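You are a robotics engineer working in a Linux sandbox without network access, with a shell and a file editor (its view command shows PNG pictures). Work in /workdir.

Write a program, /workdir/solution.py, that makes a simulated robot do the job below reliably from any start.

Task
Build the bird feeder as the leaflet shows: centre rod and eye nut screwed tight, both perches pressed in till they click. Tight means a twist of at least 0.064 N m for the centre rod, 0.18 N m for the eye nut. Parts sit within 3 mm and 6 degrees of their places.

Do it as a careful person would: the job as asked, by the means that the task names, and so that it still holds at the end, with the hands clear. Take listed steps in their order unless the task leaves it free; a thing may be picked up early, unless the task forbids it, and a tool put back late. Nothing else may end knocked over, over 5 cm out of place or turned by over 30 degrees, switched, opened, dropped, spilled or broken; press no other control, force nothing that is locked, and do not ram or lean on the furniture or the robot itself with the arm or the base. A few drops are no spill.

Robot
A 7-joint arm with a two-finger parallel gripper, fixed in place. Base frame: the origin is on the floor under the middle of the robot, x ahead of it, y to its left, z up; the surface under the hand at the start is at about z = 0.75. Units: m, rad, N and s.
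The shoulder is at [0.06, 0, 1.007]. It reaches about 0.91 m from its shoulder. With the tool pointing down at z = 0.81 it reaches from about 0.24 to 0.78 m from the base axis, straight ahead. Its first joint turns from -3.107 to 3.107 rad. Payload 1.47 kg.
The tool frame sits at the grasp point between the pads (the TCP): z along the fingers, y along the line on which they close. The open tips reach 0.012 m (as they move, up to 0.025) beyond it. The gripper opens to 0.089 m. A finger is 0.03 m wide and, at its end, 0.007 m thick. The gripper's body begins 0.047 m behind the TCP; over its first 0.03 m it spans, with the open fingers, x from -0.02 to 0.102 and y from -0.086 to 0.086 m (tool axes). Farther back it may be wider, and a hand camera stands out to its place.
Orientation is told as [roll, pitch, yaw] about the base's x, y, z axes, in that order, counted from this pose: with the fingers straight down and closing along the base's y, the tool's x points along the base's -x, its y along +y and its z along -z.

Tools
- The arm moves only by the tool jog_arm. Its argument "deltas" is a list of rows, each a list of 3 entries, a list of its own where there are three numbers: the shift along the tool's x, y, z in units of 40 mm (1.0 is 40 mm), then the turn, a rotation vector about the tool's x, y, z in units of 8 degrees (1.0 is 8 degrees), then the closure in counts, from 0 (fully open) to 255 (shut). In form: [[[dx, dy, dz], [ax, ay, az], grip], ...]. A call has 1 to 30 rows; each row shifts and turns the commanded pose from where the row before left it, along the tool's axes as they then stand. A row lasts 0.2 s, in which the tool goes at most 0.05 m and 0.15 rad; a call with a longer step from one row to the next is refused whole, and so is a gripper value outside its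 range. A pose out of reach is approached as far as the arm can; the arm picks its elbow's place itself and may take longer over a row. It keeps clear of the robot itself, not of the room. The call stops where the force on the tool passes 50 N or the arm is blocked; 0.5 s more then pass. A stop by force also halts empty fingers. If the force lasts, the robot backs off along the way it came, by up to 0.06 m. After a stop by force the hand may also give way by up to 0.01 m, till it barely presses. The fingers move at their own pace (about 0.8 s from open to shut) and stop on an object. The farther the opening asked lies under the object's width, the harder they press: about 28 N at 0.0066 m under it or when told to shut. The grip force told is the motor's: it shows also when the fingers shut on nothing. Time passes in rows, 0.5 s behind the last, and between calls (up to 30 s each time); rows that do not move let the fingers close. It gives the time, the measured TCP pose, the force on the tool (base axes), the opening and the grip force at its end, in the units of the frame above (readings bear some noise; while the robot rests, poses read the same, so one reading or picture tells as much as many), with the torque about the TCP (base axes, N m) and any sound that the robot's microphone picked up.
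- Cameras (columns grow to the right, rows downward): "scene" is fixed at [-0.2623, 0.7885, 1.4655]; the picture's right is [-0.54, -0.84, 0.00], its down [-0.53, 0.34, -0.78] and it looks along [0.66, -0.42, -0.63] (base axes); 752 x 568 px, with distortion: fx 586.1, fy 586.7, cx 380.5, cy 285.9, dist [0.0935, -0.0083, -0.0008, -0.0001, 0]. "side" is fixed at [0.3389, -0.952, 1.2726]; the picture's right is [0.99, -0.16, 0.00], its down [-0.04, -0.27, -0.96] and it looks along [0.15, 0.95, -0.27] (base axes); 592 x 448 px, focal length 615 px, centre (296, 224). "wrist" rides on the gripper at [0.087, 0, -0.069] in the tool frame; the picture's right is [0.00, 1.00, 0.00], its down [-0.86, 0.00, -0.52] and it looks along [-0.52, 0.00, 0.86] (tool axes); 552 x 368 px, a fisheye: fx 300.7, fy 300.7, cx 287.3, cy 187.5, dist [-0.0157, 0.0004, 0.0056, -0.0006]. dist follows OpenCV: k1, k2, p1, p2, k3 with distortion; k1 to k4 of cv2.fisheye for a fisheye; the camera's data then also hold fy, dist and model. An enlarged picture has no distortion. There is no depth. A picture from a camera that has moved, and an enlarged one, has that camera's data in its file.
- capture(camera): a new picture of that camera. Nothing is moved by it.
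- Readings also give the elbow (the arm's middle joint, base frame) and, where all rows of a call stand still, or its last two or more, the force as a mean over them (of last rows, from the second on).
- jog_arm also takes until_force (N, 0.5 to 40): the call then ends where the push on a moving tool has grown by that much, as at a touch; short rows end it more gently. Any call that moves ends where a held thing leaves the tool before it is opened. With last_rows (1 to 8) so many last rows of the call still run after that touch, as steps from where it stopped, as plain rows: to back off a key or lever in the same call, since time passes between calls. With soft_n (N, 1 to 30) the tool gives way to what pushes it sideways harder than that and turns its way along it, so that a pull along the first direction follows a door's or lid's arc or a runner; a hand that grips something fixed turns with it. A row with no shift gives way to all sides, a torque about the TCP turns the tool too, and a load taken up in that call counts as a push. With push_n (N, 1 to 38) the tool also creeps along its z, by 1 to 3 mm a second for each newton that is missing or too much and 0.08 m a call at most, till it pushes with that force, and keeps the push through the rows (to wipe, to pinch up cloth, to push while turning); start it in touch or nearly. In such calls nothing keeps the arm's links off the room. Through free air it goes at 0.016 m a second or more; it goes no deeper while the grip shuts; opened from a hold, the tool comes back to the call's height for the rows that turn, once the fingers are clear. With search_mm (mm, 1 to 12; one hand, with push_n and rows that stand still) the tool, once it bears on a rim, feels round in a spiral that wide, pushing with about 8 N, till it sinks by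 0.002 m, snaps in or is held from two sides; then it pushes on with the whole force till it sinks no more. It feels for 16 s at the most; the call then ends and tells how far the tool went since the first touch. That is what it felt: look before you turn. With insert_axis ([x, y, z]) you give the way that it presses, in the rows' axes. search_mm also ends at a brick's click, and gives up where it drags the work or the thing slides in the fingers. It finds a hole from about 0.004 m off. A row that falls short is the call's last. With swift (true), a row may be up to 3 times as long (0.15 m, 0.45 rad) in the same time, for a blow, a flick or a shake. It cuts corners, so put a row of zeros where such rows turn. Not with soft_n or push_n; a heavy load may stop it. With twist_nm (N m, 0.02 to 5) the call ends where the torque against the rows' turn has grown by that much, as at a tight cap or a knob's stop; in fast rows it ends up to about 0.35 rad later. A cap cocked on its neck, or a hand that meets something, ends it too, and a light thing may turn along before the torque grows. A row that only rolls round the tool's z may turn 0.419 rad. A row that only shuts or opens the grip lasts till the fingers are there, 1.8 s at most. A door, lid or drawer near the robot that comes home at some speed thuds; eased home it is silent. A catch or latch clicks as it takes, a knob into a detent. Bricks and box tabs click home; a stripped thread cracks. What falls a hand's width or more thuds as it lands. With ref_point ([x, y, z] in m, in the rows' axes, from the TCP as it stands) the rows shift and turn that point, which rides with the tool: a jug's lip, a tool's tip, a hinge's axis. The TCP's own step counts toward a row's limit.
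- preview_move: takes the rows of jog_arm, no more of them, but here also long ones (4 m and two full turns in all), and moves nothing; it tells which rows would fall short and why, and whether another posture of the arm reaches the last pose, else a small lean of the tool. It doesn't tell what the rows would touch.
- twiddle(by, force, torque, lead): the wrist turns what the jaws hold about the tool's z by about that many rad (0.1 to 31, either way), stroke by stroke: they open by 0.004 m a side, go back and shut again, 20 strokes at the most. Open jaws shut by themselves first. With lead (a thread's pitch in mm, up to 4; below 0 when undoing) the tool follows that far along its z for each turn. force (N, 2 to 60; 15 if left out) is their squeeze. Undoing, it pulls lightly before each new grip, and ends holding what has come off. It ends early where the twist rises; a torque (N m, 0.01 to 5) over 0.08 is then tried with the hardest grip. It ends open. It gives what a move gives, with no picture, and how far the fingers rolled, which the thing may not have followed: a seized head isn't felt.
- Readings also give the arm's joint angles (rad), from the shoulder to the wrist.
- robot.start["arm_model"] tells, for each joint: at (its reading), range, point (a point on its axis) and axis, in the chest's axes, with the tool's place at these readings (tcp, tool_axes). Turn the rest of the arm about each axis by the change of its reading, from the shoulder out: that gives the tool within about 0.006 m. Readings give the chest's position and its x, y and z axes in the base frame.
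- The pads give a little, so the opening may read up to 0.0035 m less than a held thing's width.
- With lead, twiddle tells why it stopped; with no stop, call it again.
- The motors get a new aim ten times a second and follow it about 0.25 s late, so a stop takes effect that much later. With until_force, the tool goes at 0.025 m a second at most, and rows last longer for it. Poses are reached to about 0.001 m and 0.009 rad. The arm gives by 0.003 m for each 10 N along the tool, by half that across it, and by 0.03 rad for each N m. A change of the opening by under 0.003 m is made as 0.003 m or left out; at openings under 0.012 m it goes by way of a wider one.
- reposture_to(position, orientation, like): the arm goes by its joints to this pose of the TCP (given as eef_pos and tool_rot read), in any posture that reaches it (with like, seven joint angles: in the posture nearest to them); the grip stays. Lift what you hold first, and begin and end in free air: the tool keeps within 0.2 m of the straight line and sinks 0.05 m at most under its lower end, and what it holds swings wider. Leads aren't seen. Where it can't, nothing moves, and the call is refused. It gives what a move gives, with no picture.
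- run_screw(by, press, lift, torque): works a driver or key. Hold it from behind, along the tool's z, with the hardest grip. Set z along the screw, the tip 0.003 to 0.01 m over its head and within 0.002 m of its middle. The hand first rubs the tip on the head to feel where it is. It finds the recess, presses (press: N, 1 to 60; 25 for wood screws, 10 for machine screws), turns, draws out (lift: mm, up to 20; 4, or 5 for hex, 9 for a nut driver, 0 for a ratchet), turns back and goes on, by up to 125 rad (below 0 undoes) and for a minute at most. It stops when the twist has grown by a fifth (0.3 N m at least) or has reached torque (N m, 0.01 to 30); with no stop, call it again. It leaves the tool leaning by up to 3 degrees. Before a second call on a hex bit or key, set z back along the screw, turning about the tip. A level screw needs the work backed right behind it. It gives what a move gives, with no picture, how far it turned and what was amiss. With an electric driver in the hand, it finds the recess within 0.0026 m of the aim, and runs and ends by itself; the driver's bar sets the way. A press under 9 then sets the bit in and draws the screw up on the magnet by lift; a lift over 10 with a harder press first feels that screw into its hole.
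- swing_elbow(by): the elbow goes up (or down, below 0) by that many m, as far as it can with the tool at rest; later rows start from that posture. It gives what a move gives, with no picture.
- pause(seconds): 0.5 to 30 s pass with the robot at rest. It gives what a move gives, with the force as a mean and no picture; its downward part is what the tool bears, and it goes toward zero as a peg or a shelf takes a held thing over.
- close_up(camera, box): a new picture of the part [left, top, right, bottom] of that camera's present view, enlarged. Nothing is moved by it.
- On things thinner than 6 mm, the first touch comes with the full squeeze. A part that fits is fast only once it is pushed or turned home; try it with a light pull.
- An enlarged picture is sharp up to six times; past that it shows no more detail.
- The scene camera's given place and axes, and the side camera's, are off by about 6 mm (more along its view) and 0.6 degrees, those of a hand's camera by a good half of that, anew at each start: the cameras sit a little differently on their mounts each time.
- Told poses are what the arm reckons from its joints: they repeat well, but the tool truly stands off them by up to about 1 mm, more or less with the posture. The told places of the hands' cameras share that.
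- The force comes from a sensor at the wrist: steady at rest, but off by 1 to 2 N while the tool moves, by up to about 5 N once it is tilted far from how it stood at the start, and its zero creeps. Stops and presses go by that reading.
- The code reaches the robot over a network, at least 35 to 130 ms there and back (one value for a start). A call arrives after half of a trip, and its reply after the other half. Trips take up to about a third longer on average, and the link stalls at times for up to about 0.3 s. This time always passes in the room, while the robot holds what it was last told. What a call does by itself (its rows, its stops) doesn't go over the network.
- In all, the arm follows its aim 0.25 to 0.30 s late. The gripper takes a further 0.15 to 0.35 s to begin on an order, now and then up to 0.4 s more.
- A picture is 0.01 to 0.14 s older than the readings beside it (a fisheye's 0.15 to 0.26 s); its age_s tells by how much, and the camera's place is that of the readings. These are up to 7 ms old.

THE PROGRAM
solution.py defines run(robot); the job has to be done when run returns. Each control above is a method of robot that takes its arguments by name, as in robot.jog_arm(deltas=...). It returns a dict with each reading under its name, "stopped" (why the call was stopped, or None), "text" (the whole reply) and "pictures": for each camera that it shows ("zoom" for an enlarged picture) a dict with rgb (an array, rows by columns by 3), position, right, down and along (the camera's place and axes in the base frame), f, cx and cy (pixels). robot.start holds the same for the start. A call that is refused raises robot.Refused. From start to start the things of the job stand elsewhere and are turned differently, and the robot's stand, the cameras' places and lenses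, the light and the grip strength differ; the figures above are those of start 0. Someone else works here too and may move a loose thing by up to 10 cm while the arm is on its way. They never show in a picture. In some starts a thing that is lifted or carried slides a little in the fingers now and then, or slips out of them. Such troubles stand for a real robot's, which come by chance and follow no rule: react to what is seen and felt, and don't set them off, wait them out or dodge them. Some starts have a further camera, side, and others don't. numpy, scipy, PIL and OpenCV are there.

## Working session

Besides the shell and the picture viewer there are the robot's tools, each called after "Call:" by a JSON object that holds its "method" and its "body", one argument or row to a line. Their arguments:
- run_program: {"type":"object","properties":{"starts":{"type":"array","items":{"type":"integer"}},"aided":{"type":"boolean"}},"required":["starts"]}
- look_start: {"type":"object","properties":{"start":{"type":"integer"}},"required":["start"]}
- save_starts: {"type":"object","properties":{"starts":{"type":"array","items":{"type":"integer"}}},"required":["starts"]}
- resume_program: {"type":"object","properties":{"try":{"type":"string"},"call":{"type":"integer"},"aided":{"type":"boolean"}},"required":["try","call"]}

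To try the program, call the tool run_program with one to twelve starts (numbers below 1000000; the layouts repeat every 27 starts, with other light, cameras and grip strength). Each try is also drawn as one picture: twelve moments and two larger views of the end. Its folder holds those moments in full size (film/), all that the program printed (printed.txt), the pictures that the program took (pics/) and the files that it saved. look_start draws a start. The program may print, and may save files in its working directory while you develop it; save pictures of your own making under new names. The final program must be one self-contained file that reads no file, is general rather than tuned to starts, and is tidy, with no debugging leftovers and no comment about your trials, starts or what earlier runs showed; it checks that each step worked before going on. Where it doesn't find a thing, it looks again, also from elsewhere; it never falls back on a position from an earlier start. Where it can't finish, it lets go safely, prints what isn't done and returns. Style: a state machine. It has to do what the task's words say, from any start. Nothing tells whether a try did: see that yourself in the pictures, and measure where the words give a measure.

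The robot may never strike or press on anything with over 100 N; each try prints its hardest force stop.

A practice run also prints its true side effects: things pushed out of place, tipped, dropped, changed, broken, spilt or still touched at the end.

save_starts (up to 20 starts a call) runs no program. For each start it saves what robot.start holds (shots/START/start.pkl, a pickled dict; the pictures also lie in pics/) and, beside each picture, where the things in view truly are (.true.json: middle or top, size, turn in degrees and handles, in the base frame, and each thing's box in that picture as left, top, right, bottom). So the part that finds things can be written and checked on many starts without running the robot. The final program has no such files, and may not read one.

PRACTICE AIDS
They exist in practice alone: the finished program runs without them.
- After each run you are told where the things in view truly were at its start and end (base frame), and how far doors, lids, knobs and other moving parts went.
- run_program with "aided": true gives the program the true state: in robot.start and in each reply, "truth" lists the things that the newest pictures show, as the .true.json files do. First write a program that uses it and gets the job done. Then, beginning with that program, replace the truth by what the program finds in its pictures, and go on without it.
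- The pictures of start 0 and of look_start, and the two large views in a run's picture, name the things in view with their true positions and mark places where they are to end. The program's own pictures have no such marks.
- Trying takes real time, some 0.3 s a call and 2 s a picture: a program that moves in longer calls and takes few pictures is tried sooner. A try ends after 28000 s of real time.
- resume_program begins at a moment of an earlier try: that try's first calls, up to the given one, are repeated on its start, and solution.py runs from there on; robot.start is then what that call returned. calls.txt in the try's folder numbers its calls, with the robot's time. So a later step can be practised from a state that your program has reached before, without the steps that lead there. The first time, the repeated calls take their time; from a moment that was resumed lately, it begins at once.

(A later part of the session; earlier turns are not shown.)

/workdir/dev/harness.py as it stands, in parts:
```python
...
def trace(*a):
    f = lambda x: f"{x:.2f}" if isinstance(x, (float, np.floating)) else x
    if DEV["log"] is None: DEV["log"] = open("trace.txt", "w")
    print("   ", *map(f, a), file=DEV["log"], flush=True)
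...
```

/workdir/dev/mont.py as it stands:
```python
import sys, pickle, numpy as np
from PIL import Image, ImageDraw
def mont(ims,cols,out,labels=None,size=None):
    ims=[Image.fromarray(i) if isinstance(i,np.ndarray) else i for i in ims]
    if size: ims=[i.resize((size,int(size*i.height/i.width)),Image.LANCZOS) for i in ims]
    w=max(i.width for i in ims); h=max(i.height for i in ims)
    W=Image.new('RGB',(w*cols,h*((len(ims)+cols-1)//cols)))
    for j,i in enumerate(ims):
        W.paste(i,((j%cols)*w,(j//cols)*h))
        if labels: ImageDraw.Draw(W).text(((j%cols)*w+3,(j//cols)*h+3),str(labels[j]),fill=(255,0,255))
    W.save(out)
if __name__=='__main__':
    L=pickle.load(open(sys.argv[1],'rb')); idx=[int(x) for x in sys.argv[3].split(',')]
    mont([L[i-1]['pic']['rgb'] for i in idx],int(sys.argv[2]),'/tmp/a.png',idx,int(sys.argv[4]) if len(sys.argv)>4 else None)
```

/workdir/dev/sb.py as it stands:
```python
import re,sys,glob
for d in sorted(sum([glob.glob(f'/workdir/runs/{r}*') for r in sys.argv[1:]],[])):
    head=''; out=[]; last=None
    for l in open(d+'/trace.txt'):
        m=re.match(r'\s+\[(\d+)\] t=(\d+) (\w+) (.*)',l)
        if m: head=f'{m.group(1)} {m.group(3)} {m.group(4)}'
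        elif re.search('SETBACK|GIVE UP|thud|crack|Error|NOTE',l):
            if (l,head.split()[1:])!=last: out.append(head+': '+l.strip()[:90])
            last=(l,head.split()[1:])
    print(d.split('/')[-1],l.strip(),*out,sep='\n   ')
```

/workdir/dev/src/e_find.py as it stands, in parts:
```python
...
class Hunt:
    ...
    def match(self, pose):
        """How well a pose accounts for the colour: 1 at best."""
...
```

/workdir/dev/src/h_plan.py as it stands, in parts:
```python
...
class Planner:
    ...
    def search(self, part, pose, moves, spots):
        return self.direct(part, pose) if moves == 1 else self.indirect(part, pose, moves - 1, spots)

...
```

```bash
cd /workdir/runs/022_start7; cat ../../dev/sh.py; ls | head -60 | tr '\n' ' '; sed -n 57,106p replies.txt | cut -c1-420 | grep -v "^[0-9]* close_up" | head -40
```

```text
"""sh.py run first last [size] [cols] -> /tmp/a.png montage of show_ pictures"""
import sys,glob
from PIL import Image
from mont import mont
fs=[f for r in sys.argv[1].split(',') for f in sorted(glob.glob(f'/workdir/runs/{r}*/show_*.jpg')) if int(sys.argv[2])<=int(f.split('show_')[1][:4])<=int(sys.argv[3])]
size=int(sys.argv[4]) if len(sys.argv)>4 else 400
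mont([Image.open(f) for f in fs],int(sys.argv[5]) if len(sys.argv)>5 else 4,'/tmp/a.png',[f.split('show_')[1][:4] for f in fs],size); print(len(fs))
calls.txt ck_0000_calibrate.bin ck_0000_find_board.bin ck_0017_touch_floor.bin ck_0022_survey.bin ck_0045_choose.bin ck_0045_locate.bin ck_0054_take.bin ck_0060_carry.bin ck_0064_line_up.bin ck_0069_measure.bin ck_0075_carry.bin ck_0078_line_up.bin ck_0083_lower.bin ck_0084_recover.bin ck_0085_measure.bin ck_0092_carry.bin ck_0095_line_up.bin ck_0100_lower.bin ck_0101_recover.bin ck_0102_measure.bin ck_0104_recover.bin ck_0106_search.bin ck_0110_locate.bin ck_0118_recover.bin ck_0120_search.bin ck_0223_recover.bin ck_0225_locate.bin ck_0233_recover.bin ck_0235_search.bin ck_0305_locate.bin ck_0311_recover.bin ck_0314_search.bin ck_0405_recover.bin ck_0407_locate.bin ck_0416_recover.bin ck_0418_search.bin ck_0475_locate.bin ck_0481_recover.bin ck_0483_search.bin ck_0579_recover.bin ck_0581_locate.bin ck_0587_recover.bin ck_0589_search.bin ck_0684_recover.bin ck_0686_locate.bin ck_0693_recover.bin ck_0695_search.bin ck_0745_locate.bin ck_0751_give_up.bin ck_0754_report.bin film film.png pics printed.txt replies.txt show_0054_001.jpg show_0054_002.jpg show_0057_003.jpg show_0075_004.jpg 58 jog_arm {'until_force': 5} 10 clock: 102.3 | eef_pos: [0.2401, 0.3329, 0.8677] | tool_rot: [0.0, -0.005, -0.003] | wrist_force: [0.4, 0.1, 0.0] | moment: [-0.01, 0.06, 0.0] | finger_gap: 0.0276 | grip_force: 0.1 | joint angles: [1.075, -0.154, 0.002, 2.52, -0.007, 0.773, -2.056] | elbow: [0.063, 0.0059, 1.305] | joints allow a turn about the tool's z of: [5.236, -1.047] | chest position: [0.0001, 0.0002, 1.0069] |
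59 jog_arm {} 1 clock: 103.8 | eef_pos: [0.24, 0.3326, 0.8674] | tool_rot: [-0.004, -0.005, -0.004] | wrist_force: [0.2, -0.7, 0.1] | mean force: [0.24, -0.36, 0.07] | moment: [-0.04, 0.03, 0.0] | finger_gap: 0.0116 | grip_force: 27.9 | joint angles: [1.075, -0.154, 0.002, 2.52, -0.009, 0.775, -2.056] | elbow: [0.063, 0.0059, 1.305] | joints allow a turn about the tool's z of: [5.236, -1.047] | chest position: [0.000
60 jog_arm {} 5 clock: 105.4 | eef_pos: [0.2405, 0.3325, 0.8929] | tool_rot: [0.0, -0.007, -0.004] | wrist_force: [0.2, 0.0, -1.2] | moment: [0.01, 0.03, 0.0] | finger_gap: 0.0116 | grip_force: 27.6 | joint angles: [1.072, -0.204, 0.003, 2.487, -0.007, 0.857, -2.058] | elbow: [0.0561, -0.0071, 1.3052] | joints allow a turn about the tool's z of: [5.236, -1.047] | chest position: [0.0001, 0.0002, 1.0069] | chest axes:
61 jog_arm {} 30 clock: 112.2 | eef_pos: [0.3105, 0.3149, 0.9679] | tool_rot: [-0.002, 0.0, -1.766] | wrist_force: [0.4, 0.0, -1.0] | moment: [-0.01, 0.05, 0.0] | finger_gap: 0.0116 | grip_force: 27.6 | joint angles: [0.831, -0.222, 0.063, 2.272, 0.017, 1.091, -0.492] | elbow: [0.049, -0.008, 1.304] | joints allow a turn about the tool's z of: [3.665, -2.618] | chest position: [0.0001, 0.0002, 1.0069] | chest axes: [
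62 jog_arm {} 30 clock: 118.9 | eef_pos: [0.3889, 0.2948, 0.9672] | tool_rot: [-0.002, -0.003, 2.552] | wrist_force: [-0.1, 0.2, -1.0] | moment: [-0.04, -0.02, 0.0] | finger_gap: 0.0116 | grip_force: 27.2 | joint angles: [0.59, -0.091, 0.134, 2.142, 0.019, 1.089, 1.306] | elbow: [0.0771, 0.0201, 1.304] | joints allow a turn about the tool's z of: [1.745, -4.363] | chest position: [0.0001, 0.0002, 1.0069] | chest axes
63 jog_arm {} 19 clock: 123.3 | eef_pos: [0.439, 0.2826, 0.9675] | tool_rot: [0.002, 0.0, 1.309] | wrist_force: [0.2, -0.1, -1.0] | moment: [0.02, 0.01, 0.01] | finger_gap: 0.0116 | grip_force: 27.9 | joint angles: [0.511, 0.012, 0.129, 2.025, 0.0, 1.105, 2.473] | elbow: [0.105, 0.033, 1.2991] | joints allow a turn about the tool's z of: [0.524, -5.411] | chest position: [0.0001, 0.0002, 1.0069] | chest axes: [[1.0, 
64 jog_arm {} 2 clock: 124.4 | eef_pos: [0.4385, 0.2829, 0.9043] | tool_rot: [-0.002, -0.003, 1.309] | wrist_force: [0.2, 0.1, -1.0] | moment: [0.0, 0.02, 0.01] | finger_gap: 0.0116 | grip_force: 28.3 | joint angles: [0.511, 0.08, 0.133, 2.138, -0.01, 0.922, 2.482] | elbow: [0.122, 0.0432, 1.295] | joints allow a turn about the tool's z of: [0.524, -5.585] | chest position: [0.0001, 0.0002, 1.0069] | chest axes: [[1.
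65 jog_arm {} 2 clock: 125.5 | eef_pos: [0.4383, 0.2827, 0.9043] | tool_rot: [0.0, -0.003, 1.309] | wrist_force: [0.1, 0.0, -0.9] | mean force: [0.18, 0.0, -0.95] | moment: [0.01, 0.02, 0.01] | finger_gap: 0.0116 | grip_force: 27.6 | joint angles: [0.511, 0.08, 0.133, 2.138, -0.01, 0.923, 2.482] | elbow: [0.122, 0.0432, 1.295] | joints allow a turn about the tool's z of: [0.524, -5.585] | chest position: [0.0001, 0.0
70 jog_arm {} 30 clock: 132.9 | eef_pos: [0.408, 0.2524, 0.9666] | tool_rot: [0.159, -0.004, -2.768] | wrist_force: [-0.1, 0.0, -1.1] | moment: [0.01, -0.01, 0.01] | finger_gap: 0.0116 | grip_force: 28.0 | joint angles: [0.546, -0.089, 0.15, 2.136, -0.148, 1.152, 0.386] | elbow: [0.0779, 0.02, 1.3031] | joints allow a turn about the tool's z of: [2.618, -3.491] | chest position: [0.0001, 0.0002, 1.0069] | chest axes:
71 jog_arm {} 26 clock: 138.8 | eef_pos: [0.3612, 0.2062, 0.9922] | tool_rot: [-0.437, 0.0, 0.541] | wrist_force: [-0.3, -0.6, -1.3] | moment: [0.09, -0.05, 0.05] | finger_gap: 0.0116 | grip_force: 27.8 | joint angles: [0.883, -0.286, -0.026, 2.286, -0.438, 1.311, -2.676] | elbow: [0.041, -0.0261, 1.303] | joints allow a turn about the tool's z of: [6.109, -0.349] | chest position: [0.0001, 0.0002, 1.0069] | chest ax
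72 jog_arm {} 1 clock: 139.6 | eef_pos: [0.3611, 0.2061, 0.9919] | tool_rot: [-0.436, 0.0, 0.543] | wrist_force: [-0.3, -0.7, -1.3] | mean force: [-0.26, -0.68, -1.35] | moment: [0.09, -0.05, 0.05] | finger_gap: 0.0116 | grip_force: 27.8 | joint angles: [0.883, -0.286, -0.028, 2.288, -0.436, 1.309, -2.676] | elbow: [0.04, -0.026, 1.303] | joints allow a turn about the tool's z of: [6.109, -0.349] | chest position: [0
76 jog_arm {} 30 clock: 146.9 | eef_pos: [0.4133, 0.2581, 0.9671] | tool_rot: [0.124, 0.047, 3.136] | wrist_force: [0.1, -0.4, -0.9] | moment: [0.07, 0.01, 0.01] | finger_gap: 0.0116 | grip_force: 27.6 | joint angles: [0.55, -0.072, 0.14, 2.115, -0.127, 1.143, 0.752] | elbow: [0.0831, 0.022, 1.3032] | joints allow a turn about the tool's z of: [2.269, -3.84] | chest position: [0.0001, 0.0002, 1.0069] | chest axes: [[
77 jog_arm {} 25 clock: 152.5 | eef_pos: [0.4378, 0.2834, 0.9668] | tool_rot: [-0.002, 0.002, 1.307] | wrist_force: [0.1, -0.2, -0.9] | moment: [0.03, 0.02, 0.01] | finger_gap: 0.0116 | grip_force: 27.7 | joint angles: [0.49, 0.01, 0.155, 2.03, -0.005, 1.1, 2.482] | elbow: [0.1052, 0.033, 1.299] | joints allow a turn about the tool's z of: [0.524, -5.411] | chest position: [0.0001, 0.0002, 1.0069] | chest axes: [[1.0
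78 jog_arm {} 2 clock: 153.6 | eef_pos: [0.4377, 0.2836, 0.9032] | tool_rot: [-0.002, 0.002, 1.309] | wrist_force: [0.2, 0.0, -1.3] | moment: [0.01, 0.02, 0.0] | finger_gap: 0.0116 | grip_force: 27.8 | joint angles: [0.49, 0.082, 0.157, 2.136, -0.019, 0.923, 2.491] | elbow: [0.123, 0.043, 1.2951] | joints allow a turn about the tool's z of: [0.524, -5.585] | chest position: [0.0001, 0.0002, 1.0069] | chest axes: [[1.
79 jog_arm {} 2 clock: 154.7 | eef_pos: [0.4377, 0.2834, 0.9035] | tool_rot: [-0.002, 0.002, 1.309] | wrist_force: [0.1, -0.1, -0.8] | mean force: [0.12, -0.18, -0.86] | moment: [0.02, 0.01, 0.0] | finger_gap: 0.0116 | grip_force: 28.1 | joint angles: [0.49, 0.082, 0.157, 2.136, -0.019, 0.923, 2.491] | elbow: [0.123, 0.043, 1.2951] | joints allow a turn about the tool's z of: [0.524, -5.585] | chest position: [0.0001
84 jog_arm {'until_force': 5} 7 clock: 156.8 | eef_pos: [0.4379, 0.2834, 0.8974] | tool_rot: [-0.002, 0.002, 1.309] | wrist_force: [-0.2, -0.7, 0.4] | moment: [0.03, 0.04, 0.02] | finger_gap: 0.0116 | grip_force: 27.7 | joint angles: [0.49, 0.091, 0.157, 2.143, -0.021, 0.908, 2.492] | elbow: [0.125, 0.0439, 1.2939] | joints allow a turn about the tool's z of: [0.524, -5.585] | chest position: [0.0001, 0.0002, 1.0069]
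85 jog_arm {} 2 clock: 158.1 | eef_pos: [0.4385, 0.2834, 0.9036] | tool_rot: [-0.004, 0.0, 1.309] | wrist_force: [0.1, -0.2, -0.7] | moment: [0.02, 0.01, 0.0] | finger_gap: 0.0116 | grip_force: 28.0 | joint angles: [0.489, 0.084, 0.157, 2.135, -0.019, 0.923, 2.491] | elbow: [0.1229, 0.0428, 1.295] | joints allow a turn about the tool's z of: [0.524, -5.585] | chest position: [0.0001, 0.0002, 1.0069] | chest axes: [[1
86 jog_arm {} 30 clock: 164.9 | eef_pos: [0.3897, 0.2333, 0.964] | tool_rot: [0.082, -0.251, -1.445] | wrist_force: [0.2, 0.0, -1.2] | moment: [0.01, 0.0, 0.02] | finger_gap: 0.0116 | grip_force: 28.6 | joint angles: [0.597, -0.159, 0.145, 2.224, -0.25, 1.166, -0.86] | elbow: [0.0599, 0.009, 1.3049] | joints allow a turn about the tool's z of: [4.014, -2.269] | chest position: [0.0001, 0.0002, 1.0069] | chest axes: [
87 jog_arm {} 16 clock: 168.8 | eef_pos: [0.3621, 0.2044, 0.9917] | tool_rot: [-0.431, -0.002, 0.546] | wrist_force: [-0.2, -0.6, -1.3] | moment: [0.08, -0.03, 0.05] | finger_gap: 0.0116 | grip_force: 28.1 | joint angles: [0.777, -0.293, 0.061, 2.297, -0.412, 1.29, -2.707] | elbow: [0.0331, -0.0219, 1.3032] | joints allow a turn about the tool's z of: [6.109, -0.349] | chest position: [0.0001, 0.0002, 1.0069] | chest
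88 jog_arm {} 1 clock: 169.6 | eef_pos: [0.3612, 0.2066, 0.9922] | tool_rot: [-0.438, 0.0, 0.545] | wrist_force: [-0.1, -0.7, -1.3] | moment: [0.09, -0.03, 0.05] | finger_gap: 0.0116 | grip_force: 27.9 | joint angles: [0.778, -0.288, 0.068, 2.29, -0.415, 1.299, -2.697] | elbow: [0.0341, -0.02, 1.3029] | joints allow a turn about the tool's z of: [6.109, -0.349] | chest position: [0.0001, 0.0002, 1.0069] | chest axes:
89 jog_arm {} 1 clock: 170.4 | eef_pos: [0.3613, 0.2066, 0.9924] | tool_rot: [-0.438, -0.002, 0.545] | wrist_force: [-0.2, -0.8, -1.1] | mean force: [-0.22, -0.7, -1.27] | moment: [0.11, -0.03, 0.05] | finger_gap: 0.0116 | grip_force: 27.6 | joint angles: [0.778, -0.288, 0.068, 2.29, -0.415, 1.299, -2.697] | elbow: [0.034, -0.0208, 1.3031] | joints allow a turn about the tool's z of: [6.109, -0.349] | chest position:
93 jog_arm {} 30 clock: 177.7 | eef_pos: [0.4128, 0.2583, 0.9671] | tool_rot: [0.121, 0.047, 3.136] | wrist_force: [0.4, -0.2, -0.9] | moment: [0.03, 0.06, 0.01] | finger_gap: 0.0116 | grip_force: 27.9 | joint angles: [0.456, -0.077, 0.23, 2.119, -0.115, 1.14, 0.744] | elbow: [0.0799, 0.0232, 1.303] | joints allow a turn about the tool's z of: [2.269, -3.84] | chest position: [0.0001, 0.0002, 1.0069] | chest axes: [[
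94 jog_arm {} 25 clock: 183.3 | eef_pos: [0.4382, 0.2846, 0.9672] | tool_rot: [-0.004, 0.0, 1.312] | wrist_force: [0.3, 0.1, -0.9] | moment: [-0.01, 0.04, 0.01] | finger_gap: 0.0116 | grip_force: 28.0 | joint angles: [0.405, 0.014, 0.243, 2.026, -0.007, 1.101, 2.48] | elbow: [0.105, 0.0329, 1.299] | joints allow a turn about the tool's z of: [0.524, -5.411] | chest position: [0.0001, 0.0002, 1.0069] | chest axes: [[1
95 jog_arm {} 2 clock: 184.4 | eef_pos: [0.4377, 0.2843, 0.9043] | tool_rot: [-0.004, 0.002, 1.316] | wrist_force: [0.6, 0.0, -0.9] | moment: [0.01, 0.08, 0.02] | finger_gap: 0.0116 | grip_force: 28.1 | joint angles: [0.408, 0.084, 0.244, 2.135, -0.03, 0.925, 2.494] | elbow: [0.1239, 0.041, 1.2949] | joints allow a turn about the tool's z of: [0.524, -5.585] | chest position: [0.0001, 0.0002, 1.0069] | chest axes: [[
96 jog_arm {} 2 clock: 185.5 | eef_pos: [0.4377, 0.2842, 0.9038] | tool_rot: [-0.003, 0.002, 1.314] | wrist_force: [0.5, 0.0, -1.0] | mean force: [0.45, -0.04, -0.98] | moment: [-0.01, 0.08, 0.01] | finger_gap: 0.0116 | grip_force: 28.0 | joint angles: [0.408, 0.084, 0.243, 2.135, -0.03, 0.925, 2.494] | elbow: [0.1242, 0.0419, 1.295] | joints allow a turn about the tool's z of: [0.524, -5.585] | chest position: [0.00
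101 jog_arm {'until_force': 5} 7 clock: 187.5 | eef_pos: [0.438, 0.2841, 0.8975] | tool_rot: [-0.003, 0.0, 1.314] | wrist_force: [0.0, -0.5, 0.1] | moment: [0.03, 0.02, 0.01] | finger_gap: 0.0116 | grip_force: 27.8 | joint angles: [0.408, 0.094, 0.243, 2.143, -0.031, 0.906, 2.496] | elbow: [0.127, 0.043, 1.294] | joints allow a turn about the tool's z of: [0.524, -5.585] | chest position: [0.0001, 0.0002, 1.0069] | c
102 jog_arm {} 2 clock: 188.8 | eef_pos: [0.438, 0.284, 0.9037] | tool_rot: [-0.003, 0.0, 1.314] | wrist_force: [0.4, -0.1, -1.1] | moment: [0.02, 0.05, 0.01] | finger_gap: 0.0116 | grip_force: 28.0 | joint angles: [0.407, 0.084, 0.243, 2.135, -0.03, 0.923, 2.494] | elbow: [0.1241, 0.0418, 1.295] | joints allow a turn about the tool's z of: [0.524, -5.585] | chest position: [0.0001, 0.0002, 1.0069] | chest axes: [[1.
103 jog_arm {} 30 clock: 195.7 | eef_pos: [0.3888, 0.2339, 0.9648] | tool_rot: [0.082, -0.248, -1.447] | wrist_force: [0.0, -0.3, -1.2] | moment: [0.05, 0.0, 0.02] | finger_gap: 0.0116 | grip_force: 27.5 | joint angles: [0.527, -0.164, 0.211, 2.225, -0.236, 1.161, -0.867] | elbow: [0.0571, 0.011, 1.3039] | joints allow a turn about the tool's z of: [4.014, -2.094] | chest position: [0.0001, 0.0002, 1.0069] | chest ax
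104 jog_arm {} 16 clock: 197.7 | eef_pos: [0.3774, 0.2224, 0.9726] | tool_rot: [-0.145, -0.297, -0.619] | wrist_force: [-0.6, -0.6, -0.1] | moment: [0.07, -0.07, 0.05] | finger_gap: 0.0 | grip_force: 22.7 | joint angles: [0.593, -0.215, 0.182, 2.26, -0.298, 1.201, -1.609] | elbow: [0.0451, 0.001, 1.304] | joints allow a turn about the tool's z of: [4.887, -1.396] | chest position: [-0.0, 0.0001, 1.0069] | chest axes:
105 jog_arm {} 1 clock: 199.2 | eef_pos: [0.3776, 0.2224, 0.9725] | tool_rot: [-0.143, -0.297, -0.62] | wrist_force: [0.0, -0.3, -0.2] | mean force: [-0.03, -0.31, -0.27] | moment: [0.02, -0.02, 0.03] | finger_gap: 0.0279 | grip_force: 0.1 | joint angles: [0.592, -0.215, 0.182, 2.26, -0.298, 1.201, -1.609] | elbow: [0.0451, 0.001, 1.304] | joints allow a turn about the tool's z of: [4.887, -1.396] | chest position: [
106 jog_arm {} 5 clock: 200.9 | eef_pos: [0.3776, 0.2224, 1.003] | tool_rot: [-0.143, -0.297, -0.62] | wrist_force: [0.0, -0.4, -0.2] | moment: [0.04, -0.01, 0.02] | finger_gap: 0.0279 | grip_force: 0.1 | joint angles: [0.593, -0.239, 0.18, 2.196, -0.286, 1.283, -1.639] | elbow: [0.039, -0.0029, 1.304] | joints allow a turn about the tool's z of: [4.887, -1.396] | chest position: [0.0001, 0.0002, 1.0069] | chest axes
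```

```bash
cd /workdir/dev; cat > rp.py <<'E'
"""rp.py run first last : compact replies"""
import sys,glob,re
d=glob.glob(f'/workdir/runs/{sys.argv[1]}*')[0]; a,b=int(sys.argv[2]),int(sys.argv[3])
for l in open(d+'/replies.txt'):
    n=int(l.split()[0])
    if a<=n<=b and ('close_up' not in l[:20] and 'capture' not in l[:20]):
        g=lambda k:(re.search(k+r': (\[.*?\]|[^|]*)',l) or [0,''])[1].strip()
        st=re.search(r'(stopped[^|]*|heard[^|]*)',l)
        print(n,l.split(' clock')[0].split(' ',1)[1][:50].replace('jog_arm ',''),'t',g('clock'),g('eef_pos'),'F',g('mean force') or g('wrist_force'),'M',g('moment'),'gap',g('finger_gap'),st[1][:60] if st else '')
E
ls ../runs/022_start7/show* | head -20; ls ../runs/022_start7/pics | sed -n 1,200p | grep -v json | tr '\n' ' ' | cut -c1-1500; python sh.py 022_start7 70 95 500 3
```

```text
../runs/022_start7/show_0054_001.jpg
../runs/022_start7/show_0054_002.jpg
../runs/022_start7/show_0057_003.jpg
../runs/022_start7/show_0075_004.jpg
../runs/022_start7/show_0075_005.jpg
../runs/022_start7/show_0075_006.jpg
../runs/022_start7/show_0092_007.jpg
../runs/022_start7/show_0092_008.jpg
../runs/022_start7/show_0092_009.jpg
000_scene.png 000_side.png 000_wrist.png 004_zoom.png 007_zoom.png 011_zoom.png 017_zoom.png 021_zoom.png 034_zoom.png 038_zoom.png 044_zoom.png 051_zoom.png 052_zoom.png 053_zoom.png 054_scene.png 055_side.png 062_zoom.png 066_zoom.png 070_zoom.png 083_zoom.png 084_zoom.png 085_zoom.png 086_zoom.png 091_zoom.png 092_zoom.png 093_zoom.png 100_zoom.png 101_zoom.png 102_zoom.png 103_zoom.png 111_zoom.png 112_zoom.png 113_zoom.png 119_zoom.png 120_zoom.png 121_zoom.png 122_zoom.png 135_zoom.png 140_zoom.png 144_zoom.png 149_zoom.png 152_zoom.png 156_zoom.png 161_zoom.png 164_zoom.png 171_zoom.png 176_zoom.png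 183_zoom.png 186_zoom.png 191_zoom.png 194_zoom.png 197_zoom.png 204_zoom.png 207_zoom.png 212_zoom.png 215_zoom.png 218_zoom.png 222_zoom.png 227_zoom.png 230_zoom.png 233_zoom.png 237_zoom.png 240_zoom.png 241_scene.png 242_side.png 245_zoom.png 248_zoom.png 254_zoom.png 258_zoom.png 263_zoom.png 268_zoom.png 274_zoom.png 279_zoom.png 282_zoom.png 288_zoom.png 291_zoom.png 297_zoom.png 302_zoom.png 309_zoom.png 312_zoom.png 317_zoom.png 321_zoom.png 325_zoom.png 331_zoom.png 335_zoom.png 338_zoom.png 342_zoom.png 345_zoom.png 348_zoom.png 351_zoom.png 357_zoom.png 365_zoom.png 368_zoom.png 373_zoom.png 378_zoom.png 385_zoom.png 388_zoom.png 392_zoom.png 395_zoom.png 398_zoom.png 
6
```

View /tmp/a.png

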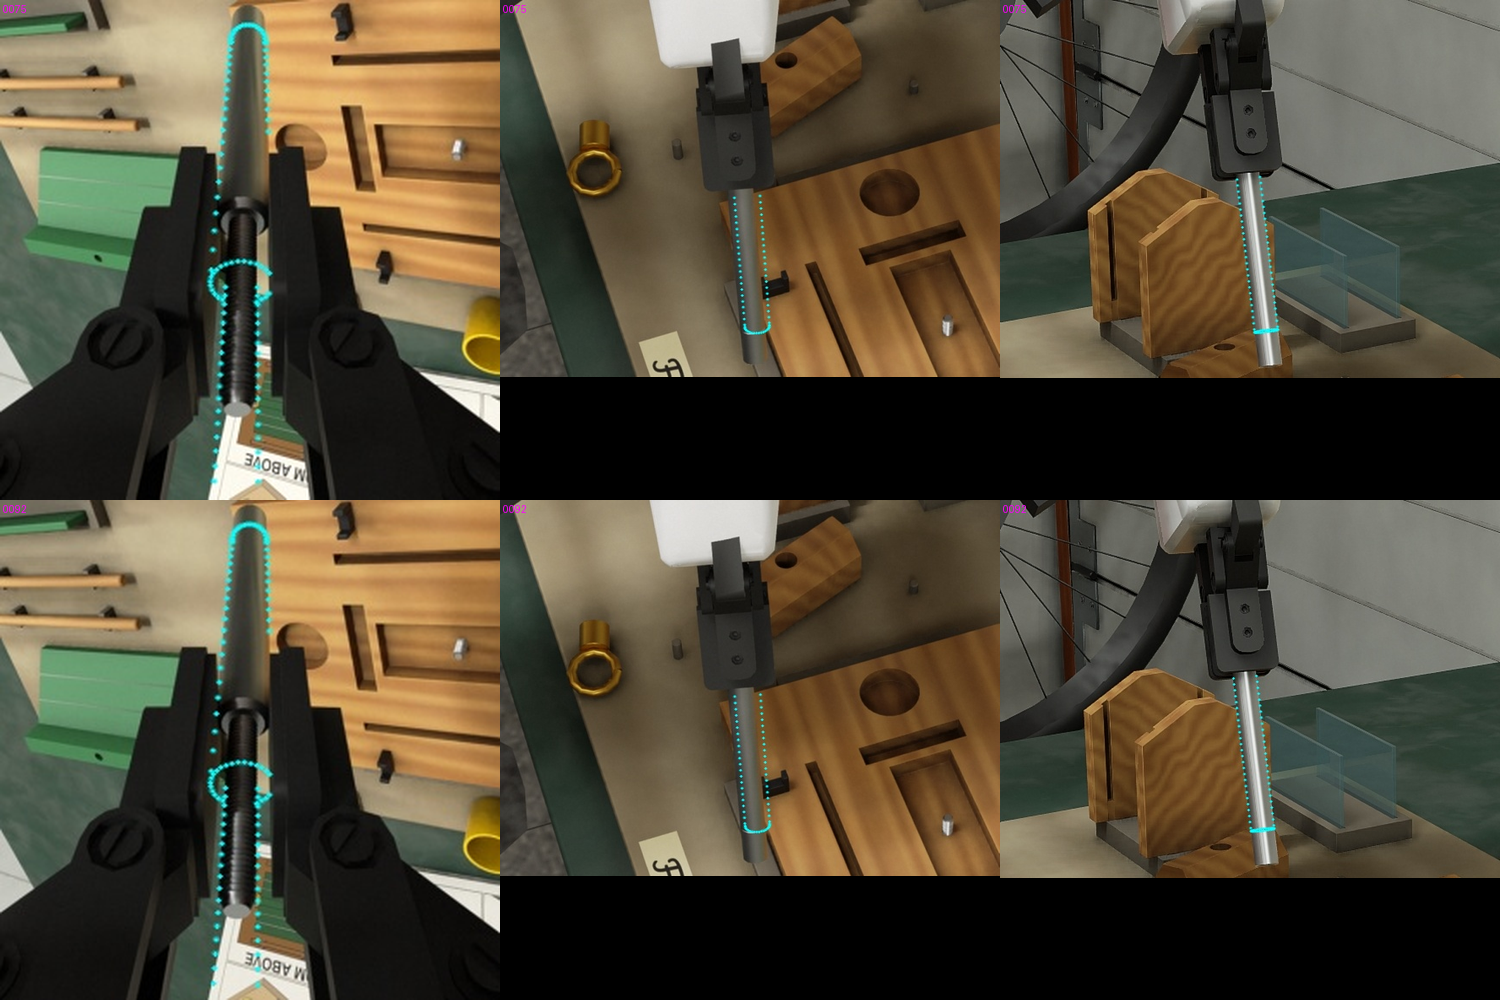

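```bash
cd /workdir/runs; awk '/\[3[3-9][0-9]\]|\[4[0-5][0-9]\]/{p=1} /\[46[0-9]\]/{p=0} p' 022_start15/trace.txt | cut -c1-170 | grep -v "hunt\|floor 0" | head -75
```

```text
    [331] t=552 take first pane
    plan 0.70 True [28.  0. 40.] [ 0.  0. -1.] 0.00 [0. 0. 1.]
    hover 0.86 [-0.14  0.52  0.02 -0.05  0.03 -0.05]
    gap 2.80 [ 0.59  0.34 -0.21] [-0.63  0.1  -0.13 -0.13 -0.19 -0.11] None
    [338] t=566 carry first pane
    [340] t=570 line_up first pane
    in hand 0.84 0.84 TRUE [-1.7  0.  -0.3] tilt 0/0
    [345] t=571 measure first pane
    measure 0.87 0.87 357.55 [-0.82 -0.13  0.41  0.15 -0.08  0.55] [-0.82 -0.13  0.41  0.15 -0.09  0.55]
    [351] t=578 carry first pane
    [353] t=582 line_up first pane
    in hand 0.84 0.84 TRUE [-1.5  0.2 -0.8] tilt 0/0
    [358] t=584 slide_in first pane
    (1.2, (0, -5), (-0.8, -4)) 64.64 [ 1.94  0.28 64.65  0.    1.66  0.32] [ 0.3 -0.1 -0.7] 2.80 stopped in row 1: th
    SETBACK it does not go in
    [366] t=592 recover first pane
    [367] t=593 measure first pane
    measure 0.64 0.86 358.56 [-2.21  0.08 -1.51  0.05  3.62  0.48] [-2.18  0.09  1.61  0.12  3.89  0.51]
    NOTE slid
    [373] t=599 carry first pane
    [375] t=603 line_up first pane
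    in hand 0.84 0.84 TRUE [-0.7 -0.6 -0.8] tilt 0/0
    [380] t=604 slide_in first pane
    down 0.60 [0.4  0.27 0.6  0.   0.07 0.05] [ 0.3 -0.6  2.8] 2.80 
    [390] t=617 release first pane
    [392] t=620 check first pane
    check 3 0.93 197.00 [-0.    0.55  0.23  0.01  0.03  0.28] TRUE [-0.7 -0.8  0. ] tilt 0/0
    [397] t=624 choose first pane
    [397] t=624 locate second pane
    0.78
    moved [ 0.37  0.65 -0.08  0.01 -0.   -0.33] TRUE [-0.8 -0.3  0.2] tilt 0/0
    [403] t=633 take second pane
    plan 0.70 True [28.  0. 40.] [ 0.  0. -1.] 0.00 [ 0. -0.  1.]
    hover 0.91 [-0.51  0.36  0.02 -0.08  0.06  0.08]
    gap 2.80 [ 0.45  0.71 -0.07] [ 0.15 -0.07  0.25 -0.23  0.36  0.03] None
    [410] t=647 carry second pane
    [412] t=652 line_up second pane
    in hand 0.46 0.52 TRUE [  0.3  -0.1 -20.8] tilt 6/0
    [417] t=653 measure second pane
    measure 0.24 0.35 351.56 [-0.11 -0.29 -0.63 -0.11  0.69 -0.06] [-4.09 -0.57 -0.34  0.12  5.2   0.1 ]
    [422] t=658 carry second pane
    [423] t=662 line_up second pane
    in hand 0.44 0.54 TRUE [ -0.5   0.1 -21.6] tilt 5/0
    [427] t=662 measure second pane
    measure 0.31 0.43 350.55 [-1.41  0.17 -0.55  0.09  1.96  0.24] [-4.21  0.02 -0.07  0.13  5.12  0.55]
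    [432] t=667 carry second pane
    [433] t=671 line_up second pane
    in hand 0.42 0.54 TRUE [ -0.7   0.  -21.4] tilt 5/0
    [437] t=671 slide_in second pane
    down 20.33 [ 1.52 -0.09 20.33  0.14 -0.13 -0.23] [1.  0.4 0.1] 1.50 stopped in row 12: t
    SETBACK it does not go in
    [447] t=683 recover second pane
    [449] t=686 search second pane
    SETBACK it is not to be seen
    [644] t=1007 recover second pane
    [646] t=1010 locate second pane
    0.68
    moved [ 1.47  1.14 -4.36 -0.76  0.93 -0.34] TRUE [ -4.2  -2.  -16. ] tilt 0/1
    [652] t=1022 take second pane
    plan 0.76 True [28.  0. 40.] [ 0.  0. -1.] 0.00 [ 0. -0.  1.]
    hover 0.80 [-0.48 -0.44  0.04  0.09 -0.08 -0.02]
    gap 2.80 [ 0.57  0.4  -0.09] [-0.06 -0.41  0.77  0.16  0.04 -0.13] None
    [659] t=1034 carry second pane
    [661] t=1041 line_up second pane
    in hand 0.43 0.57 TRUE [  2.4   0.8 -16. ] tilt 2/0
    [666] t=1042 measure second pane
    measure 0.24 0.46 369.58 [ 0.66  0.36  0.99  0.17 -0.08  0.25] [ 4.33 -0.24  1.6   0.46 -1.59  0.29]
    [671] t=1047 carry second pane
    [672] t=1051 line_up second pane
    in hand 0.43 0.61 TRUE [  2.7   0.1 -15.4] tilt 2/0
    [676] t=1051 measure second pane
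    measure 0.26 0.48 373.57 [-0.29 -0.37 -0.46 -0.21  0.06  0.37] [ 4.08 -0.42  5.48  0.2  -1.54  0.32]
    [681] t=1056 carry second pane
    [682] t=1061 line_up second pane
    in hand 0.54 0.57 TRUE [  2.3   0.7 -15.4] tilt 2/0
```

```bash
cd /workdir/dev; cat > slides.py <<'E'
import re,sys,glob
import numpy as np
for d in sorted(sum([glob.glob(f'/workdir/runs/{r}*') for r in sys.argv[1:]],[])):
    print(d.split('/')[-1]); head=''
    for l in open(d+'/trace.txt'):
        m=re.match(r'\s+\[(\d+)\] t=(\d+) (\w+) (.*)',l)
        if m: head=f'{m.group(1)} {m.group(4)}'
        m=re.match(r'\s+in hand (\S+) (\S+) TRUE \[(.*?)\] tilt (\S+)/(\S+)',l)
        if m:
            v=np.array(m.group(3).split(),float); t=m.group(4)
            dt=abs(float(t)-float(m.group(5))) if t!='None' else 0
            if np.abs(v).max()>2 or 1.5<dt<80 or float(m.group(2))>float(m.group(1))+0.04: print('  ',head,l.strip())
        if 'NOTE slid' in l: print('  ',head,'  ->',prev.strip()[:110])
        if 'slipped' in l: print('  ',head,'SLIPPED')
        prev=l
E
python slides.py 022_start4 022_start9 022_start19 022_start24
```

```text
022_start19
   177 seed wedge in hand 0.79 0.79 TRUE [-0.1 -2.4 -0.4] tilt 0/0
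   402 first trough board in hand 0.91 0.90 TRUE [-0.1 -1.3  0.8] tilt 2/0
   451 second trough board in hand 0.80 0.79 TRUE [-0.3 -1.5  0.1] tilt 2/0
   616 first perch in hand 0.84 0.83 TRUE [ 0.2 -0.8  0.1] tilt 7/10
   629 first perch in hand 0.84 0.83 TRUE [-0.5 -0.8  0.5] tilt 7/10
022_start24
   182 seed wedge in hand 0.82 0.82 TRUE [-0.3 -0.6 -2.6] tilt 2/0
   219 first gable wall in hand 0.42 0.83 TRUE [-0.9  3.  -6. ] tilt 4/0
   224 first gable wall   -> measure 0.34 0.83 556.00 [ 0.36 -0.75 -0.27  0.31 -0.18 -0.26] [-1.54 -1.47  5.38 -0.22  4.4   0.21]
   433 first trough board in hand 0.85 0.89 TRUE [ 1.5  0.1 -3.5] tilt 3/0
   466 second trough board in hand 0.88 0.89 TRUE [ 0.2  0.1 -4.2] tilt 4/0
   471 second trough board   -> measure 0.51 0.73 318.72 [-1.16 -0.94  0.53  0.03 -0.7   0.04] [ 1.09 -0.87 -1.06  0.11 -4.26  0.02]
   517 first seed cup in hand 0.81 0.80 TRUE [-2.7 -0.7 -0.1] tilt 1/0
   583 second seed cup in hand 0.81 0.83 TRUE [-2.4 -1.3  0.2] tilt 1/0
   721 roof in hand 0.59 0.86 TRUE [-2.7 -0.6 -2.3] tilt 2/0
   734 roof in hand 0.64 0.89 TRUE [-2.3 -1.3 -2.7] tilt 1/0
   747 roof in hand 0.61 0.88 TRUE [-2.5 -1.2 -2.5] tilt 2/0
022_start4
   200 first gable wall in hand 0.80 0.81 TRUE [ 1.2  0.2 -2.1] tilt 2/0
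   210 first gable wall in hand 0.81 0.81 TRUE [ 0.7 -0.1 -2.3] tilt 2/0
   248 second gable wall   -> measure 0.31 0.89 383.72 [ 0.6   0.69  0.64  0.18 -1.03 -0.13] [ 2.63  0.96  4.52  0.01 -5.91 -0.15]
   256 second gable wall in hand 0.79 0.81 TRUE [-0.  -1.9 -4.1] tilt 3/0
   306 first pane in hand 0.75 0.82 TRUE [ 0.8 -0.7 -2.2] tilt 2/0
   317 first pane in hand 0.74 0.83 TRUE [ 0.5 -1.4 -2.3] tilt 2/0
   461 second trough board in hand 0.82 0.82 TRUE [1.3 0.5 0.5] tilt 2/0
   516 first seed cup SLIPPED
   580 second seed cup in hand 0.83 0.88 TRUE [ 1.8 -0.3 -0.3] tilt 1/0
   625 first perch in hand 0.82 0.82 TRUE [ 0.2 -0.8  1. ] tilt 12/10
   629 first perch   -> measure 0.67 0.95 199.64 [ 0.   -0.33 -1.19  0.01 -0.09  0.25] [-0.03  1.53 -0.95 -0.06 -0.05 -0.03]
   720 roof in hand 0.89 0.89 TRUE [ 2.2 -1.3 -0.2] tilt 0/0
022_start9
   303 first pane in hand 0.52 0.52 TRUE [-2.1  1.9  0.7] tilt 0/0
   316 first pane in hand 0.82 0.83 TRUE [-2.4  1.6  1.8] tilt 0/0
   459 second trough board in hand 0.86 0.88 TRUE [ 1.1  0.6 -0.5] tilt 2/0
   551 first seed cup in hand 0.55 0.69 TRUE [-1.2  1.8 -0.6] tilt 0/0
   563 first seed cup in hand 0.55 0.70 TRUE [-0.9  1.7 -0.2] tilt 0/0
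   655 second seed cup in hand 0.68 0.81 TRUE [-1.1  0.6  0.1] tilt 2/0
   923 second seed cup in hand 0.69 0.82 TRUE [-1.3  1.5 -0.3] tilt 2/0
```

```bash
cd /workdir/runs; awk '/\[(59|6[0-6])[0-9]\]/{p=1} /\[67[0-9]\]/{p=0} p' 022_start9/trace.txt | cut -c1-170 | grep -v "hunt\|floor 0" | head -70; grep -c . 022_start9/trace.txt; tail -30 022_start9/trace.txt | cut -c1-150
```

```text
    [590] t=935 take second seed cup
    plan 0.31 True [ 0.  0. 14.] [ 0.  0. -1.] 0.00 [0. 0. 1.]
    hover 0.84 [-0.13  0.1   0.98  0.23  0.26 -0.78]
    gap 34.00 [ 0.1  -0.29  0.97] [-0.51  0.02 -0.06 -0.08  0.11  0.14] None
    [597] t=951 carry second seed cup
    [603] t=970 line_up second seed cup
    in hand 0.80 0.80 TRUE [-1.8  1.6  0.2] tilt 0/0
    [608] t=971 measure second seed cup
    measure 0.79 0.79 162.86 [ 0.2   0.86 -1.12 -0.08 -0.04  0.  ] [ 0.22  0.86 -1.14 -0.08 -0.06  0.  ]
    [615] t=980 carry second seed cup
    [617] t=987 line_up second seed cup
    in hand 0.80 0.80 TRUE [-1.8  1.3 -0.8] tilt 0/0
    [622] t=988 tilt_in second seed cup
    stage 10.77 [ 2.88  0.2  10.94  0.09 -8.25 -0.13] [-0.1 -0.5  0.8] 34.00 
    stage 10.28 [ 1.09  0.11 10.46 -0.03 -8.54 -0.19] [ 1.7 -2.7  1.6] 34.00 
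    stage 9.41 [ 0.58 -0.54  9.41 -0.19 -0.57 -0.42] [-0.2 -4.8  6.3] 33.60 
    down 8.71 [ 0.49 -0.82  8.71 -0.3  -0.34 -0.42] [ 0.4 -1.   0.5] 33.60 stopped in row 3: th
    SETBACK it does not go in
    [627] t=995 recover second seed cup
    [629] t=997 measure second seed cup
    measure 0.78 0.78 161.51 [ 0.42  1.06 -0.82 -0.06 -1.11  0.  ] [ 0.47  1.06 -0.85 -0.06 -1.26  0.  ]
    [634] t=1003 carry second seed cup
    [636] t=1010 line_up second seed cup
    in hand 0.79 0.80 TRUE [-1.   0.8 -0.6] tilt 1/0
    [641] t=1011 tilt_in second seed cup
    stage 11.06 [ 4.66  0.2  11.23 -0.01 -8.25 -0.12] [ 0.2 -0.4  0.6] 33.60 
    stage 10.18 [ 0.79 -0.36 10.35 -0.08 -8.48 -0.24] [ 1.8 -3.   1.7] 33.60 
    stage 9.20 [ 0.23 -0.89  9.2  -0.18 -0.34 -0.29] [ 0.  -4.5  5.4] 33.60 
    down 9.10 [-0.02 -0.99  9.1  -0.12 -0.17 -0.18] [-0.4 -1.5  1.7] 33.60 stopped in row 3: th
    SETBACK it does not go in
    [646] t=1018 recover second seed cup
    [648] t=1020 measure second seed cup
    measure 0.78 0.78 163.90 [ 0.74  1.07 -1.31 -0.07 -1.81  0.  ] [ 0.8   1.06 -1.35 -0.06 -2.06  0.  ]
    [653] t=1026 carry second seed cup
    [655] t=1033 line_up second seed cup
    in hand 0.68 0.81 TRUE [-1.1  0.6  0.1] tilt 2/0
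    [660] t=1034 tilt_in second seed cup
    stage 10.96 [ 2.66  0.53 11.12 -0.02 -8.08 -0.2 ] [ 0.  -0.5  0.8] 33.60 
    stage 9.78 [ 0.45 -0.02  9.95 -0.19 -8.36 -0.21] [ 1.  -3.2  1.8] 33.60 
    stage 9.41 [ 0.07 -0.59  9.41 -0.23 -0.17 -0.49] [-0.9 -4.9  5.5] 33.60 
    down 8.91 [-0.01 -0.79  8.91 -0.12 -0.05 -0.37] [-0.5 -1.6  1.1] 33.60 stopped in row 3: th
    SETBACK it does not go in
    [665] t=1041 recover second seed cup
    [667] t=1043 carry second seed cup
486
    [891] t=1378 recover second seed cup
    [893] t=1381 measure second seed cup
    measure 0.79 0.79 166.47 [ 0.83  0.56 -1.08 -0.07 -1.1  -0.  ] [ 0.88  0.56 -1.1  -0.08 -1.26 -0.  ]
    [900] t=1389 carry second seed cup
    [902] t=1396 line_up second seed cup
    floor 0.94 118.59 [ 0.1   0.16  0.03 -0.01  0.    0.01]
    in hand 0.79 0.80 TRUE [-0.5  0.9 -0.7] tilt 1/0
    [907] t=1397 tilt_in second seed cup
    stage 11.04 [ 4.25  0.52 11.2   0.11 -8.16  0.07] [ 0.4 -0.5  1.1] 34.00 
    stage 9.76 [ 0.91 -0.11  9.94  0.05 -8.45  0.01] [ 2.3 -2.5  1.8] 34.00 
    stage 9.49 [ 0.18 -0.63  9.49 -0.12 -0.37 -0.22] [-0.7 -5.3  6. ] 33.60 
    down 8.99 [ 0.1  -1.01  8.99 -0.07 -0.25 -0.22] [ 0.6 -1.2  1.1] 33.60 stopped in row 3: th
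    SETBACK it does not go in
    [912] t=1404 recover second seed cup
    [914] t=1406 measure second seed cup
    measure 0.78 0.79 167.90 [ 0.98  0.67 -1.52 -0.1  -2.03 -0.  ] [ 1.06  0.66 -1.57 -0.1  -2.3  -0.  ]
    [920] t=1413 carry second seed cup
    [923] t=1421 line_up second seed cup
    floor 0.93 123.06 [-0.46 -0.25 -0.01 -0.    0.   -0.04]
    in hand 0.69 0.82 TRUE [-1.3  1.5 -0.3] tilt 2/0
    [928] t=1422 tilt_in second seed cup
    stage 10.66 [ 2.17  0.35 10.83 -0.07 -8.27 -0.19] [ 0.4 -0.6  1. ] 33.60 
    stage 10.37 [ 0.59  0.61 10.54 -0.08 -8.45 -0.31] [ 2.2 -2.9  2.8] 33.60 
    stage 9.40 [ 0.08 -0.37  9.4  -0.12 -0.48 -0.3 ] [-0.1 -6.2  7.4] 33.60 
    down 8.90 [-0.15 -0.65  8.9  -0.12 -0.14 -0.18] [ 0.  -1.4  1.5] 33.60 stopped in row 3: th
    SETBACK it does not go in
    [933] t=1429 give_up second seed cup
    GIVE UP
    [944] t=1456 report second seed cup
    end 1455.70
```

```bash
cd /workdir/dev; cat > ms.py <<'E'
import re,sys,glob
for d in sorted(sum([glob.glob(f'/workdir/runs/{r}*') for r in sys.argv[1:]],[])):
    print(d.split('/')[-1]); head=''; seen=set()
    for l in open(d+'/trace.txt'):
        m=re.match(r'\s+\[(\d+)\] t=(\d+) (\w+) (.*)',l)
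        if m: head=m.group(4)
        m=re.match(r'\s+measure (\S+) (\S+) (\S+) \[(.*?)\] \[(.*?)\]',l)
        if m and head not in seen:
            seen.add(head); v=[float(x) for x in m.group(5).split()]
            print(f'  {head[-12:]:12s} {m.group(1)} {m.group(2)} x{v[0]:5.1f} y{v[1]:5.1f} z{v[2]:5.1f} r{v[4]:5.1f}',end='\n' if len(seen)%3==0 else '')
    print()
E
python ms.py 022_start19 022_start24 022_start4 022_start9; python sb.py 020_start7 020_start15 020_start0 020_start14 | cut -c1-110 | head -40
```

```text
022_start19
  centre rod   0.84 0.84 x -1.3 y -0.2 z -0.4 r -0.2  seed wedge   0.83 0.83 x -2.1 y  0.1 z -0.8 r  0.3  t gable wall 0.82 0.81 x -0.1 y  0.1 z -0.2 r -0.5
  d gable wall 0.86 0.86 x -0.7 y -0.1 z -0.7 r -0.1  first pane   0.84 0.84 x -0.1 y -0.3 z -0.8 r -0.1  second pane  0.85 0.84 x -1.4 y  0.2 z -0.5 r -0.1
  trough board 0.80 0.80 x  2.2 y  0.4 z -1.1 r -0.2  trough board 0.79 0.79 x  1.4 y  0.6 z -0.5 r  0.1  rst seed cup 0.82 0.82 x  2.4 y  0.5 z -1.0 r -0.4
  ond seed cup 0.79 0.79 x  0.3 y -0.0 z  0.4 r -1.2  first perch  0.93 0.92 x -2.1 y  0.0 z -1.0 r -0.0  second perch 0.93 0.93 x -2.0 y -0.1 z  0.1 r -0.1
  roof         0.83 0.83 x -0.6 y -0.3 z -1.6 r -0.3  eye nut      0.87 0.87 x -1.8 y  0.3 z -0.2 r  0.3
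022_start24
  centre rod   0.84 0.84 x  0.7 y  0.1 z  0.5 r -0.2  seed wedge   0.83 0.83 x -0.1 y  1.8 z  1.5 r  2.6  t gable wall 0.34 0.83 x -1.5 y -1.5 z  5.4 r  4.4
  d gable wall 0.87 0.87 x  0.0 y -1.1 z  0.7 r  0.0  first pane   0.89 0.89 x  0.6 y  1.7 z  0.3 r  0.0  second pane  0.89 0.89 x  0.7 y  1.5 z  0.1 r -0.0
  trough board 0.74 0.73 x -1.7 y -0.9 z -0.3 r  0.0  trough board 0.51 0.73 x  1.1 y -0.9 z -1.1 r -4.3  rst seed cup 0.74 0.70 x  0.2 y  1.5 z -1.5 r -2.5
  ond seed cup 0.75 0.75 x  0.7 y -0.9 z  0.0 r -0.7  first perch  0.91 0.91 x  1.1 y  1.6 z  0.7 r -0.3  second perch 0.90 0.90 x  0.8 y  1.7 z  0.4 r -0.1
  roof         0.87 0.87 x  0.2 y -1.8 z  2.7 r  1.7  eye nut      0.88 0.86 x  0.2 y  1.6 z  0.4 r -0.1
022_start4
  centre rod   0.88 0.88 x  0.7 y -0.6 z  0.0 r -0.1  seed wedge   0.85 0.85 x  1.9 y -1.1 z -0.7 r  0.0  t gable wall 0.87 0.87 x -0.7 y  1.2 z  1.9 r  1.6
  d gable wall 0.31 0.89 x  2.6 y  1.0 z  4.5 r -5.9  first pane   0.91 0.91 x  0.3 y -0.8 z -0.1 r  0.0  second pane  0.92 0.92 x  0.8 y -1.2 z  0.8 r -0.1
  trough board 0.91 0.91 x  0.2 y  1.1 z  0.4 r -0.5  trough board 0.91 0.91 x -0.4 y  1.6 z -0.9 r -0.2  rst seed cup 0.83 0.83 x -0.1 y  1.4 z -0.2 r -0.1
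  ond seed cup 0.84 0.85 x  0.1 y -0.9 z  0.1 r -0.6  first perch  0.67 0.95 x -0.0 y  1.5 z -0.9 r -0.1  second perch 0.95 0.95 x  0.1 y  1.4 z -0.4 r  0.2
  roof         0.87 0.87 x  0.3 y  1.2 z  0.5 r  0.0  eye nut      0.82 0.85 x  1.2 y -0.7 z  0.3 r -1.5
022_start9
  centre rod   0.87 0.87 x  0.1 y  0.6 z -1.7 r -0.0  seed wedge   0.83 0.83 x  1.2 y -0.5 z -1.3 r -0.1  t gable wall 0.85 0.85 x -0.7 y -0.6 z -0.7 r  0.1
  d gable wall 0.84 0.84 x -1.2 y -0.5 z -1.4 r -0.2  first pane   0.88 0.88 x  0.3 y  0.8 z -1.7 r  0.0  second pane  0.88 0.88 x -1.6 y  0.8 z -1.0 r -0.1
  trough board 0.77 0.77 x -1.1 y  0.9 z -1.2 r  0.1  trough board 0.77 0.77 x -1.8 y  0.9 z -0.6 r  0.1  rst seed cup 0.85 0.85 x -1.1 y  1.1 z -1.0 r  0.4
  ond seed cup 0.79 0.79 x  0.2 y  0.9 z -1.1 r -0.1
020_start14
   end 1503.40
   721 take eye nut: SETBACK a pose is out of reach
   785 carry eye nut: SETBACK it slipped out of the fingers
   800 take eye nut: SETBACK it slipped out of the fingers
020_start15
   end 372.60
   152 carry seed wedge: heard: thud
   152 carry seed wedge: SETBACK it slipped out of the fingers
   179 set_down seed wedge: SETBACK something is in the way
   207 give_up seed wedge: GIVE UP seed wedge
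020_start7
   end 494.00
   143 carry seed wedge: SETBACK it slipped out of the fingers
   246 tilt_in second gable wall: SETBACK it does not go in
   331 give_up second gable wall: GIVE UP second gable wall
```

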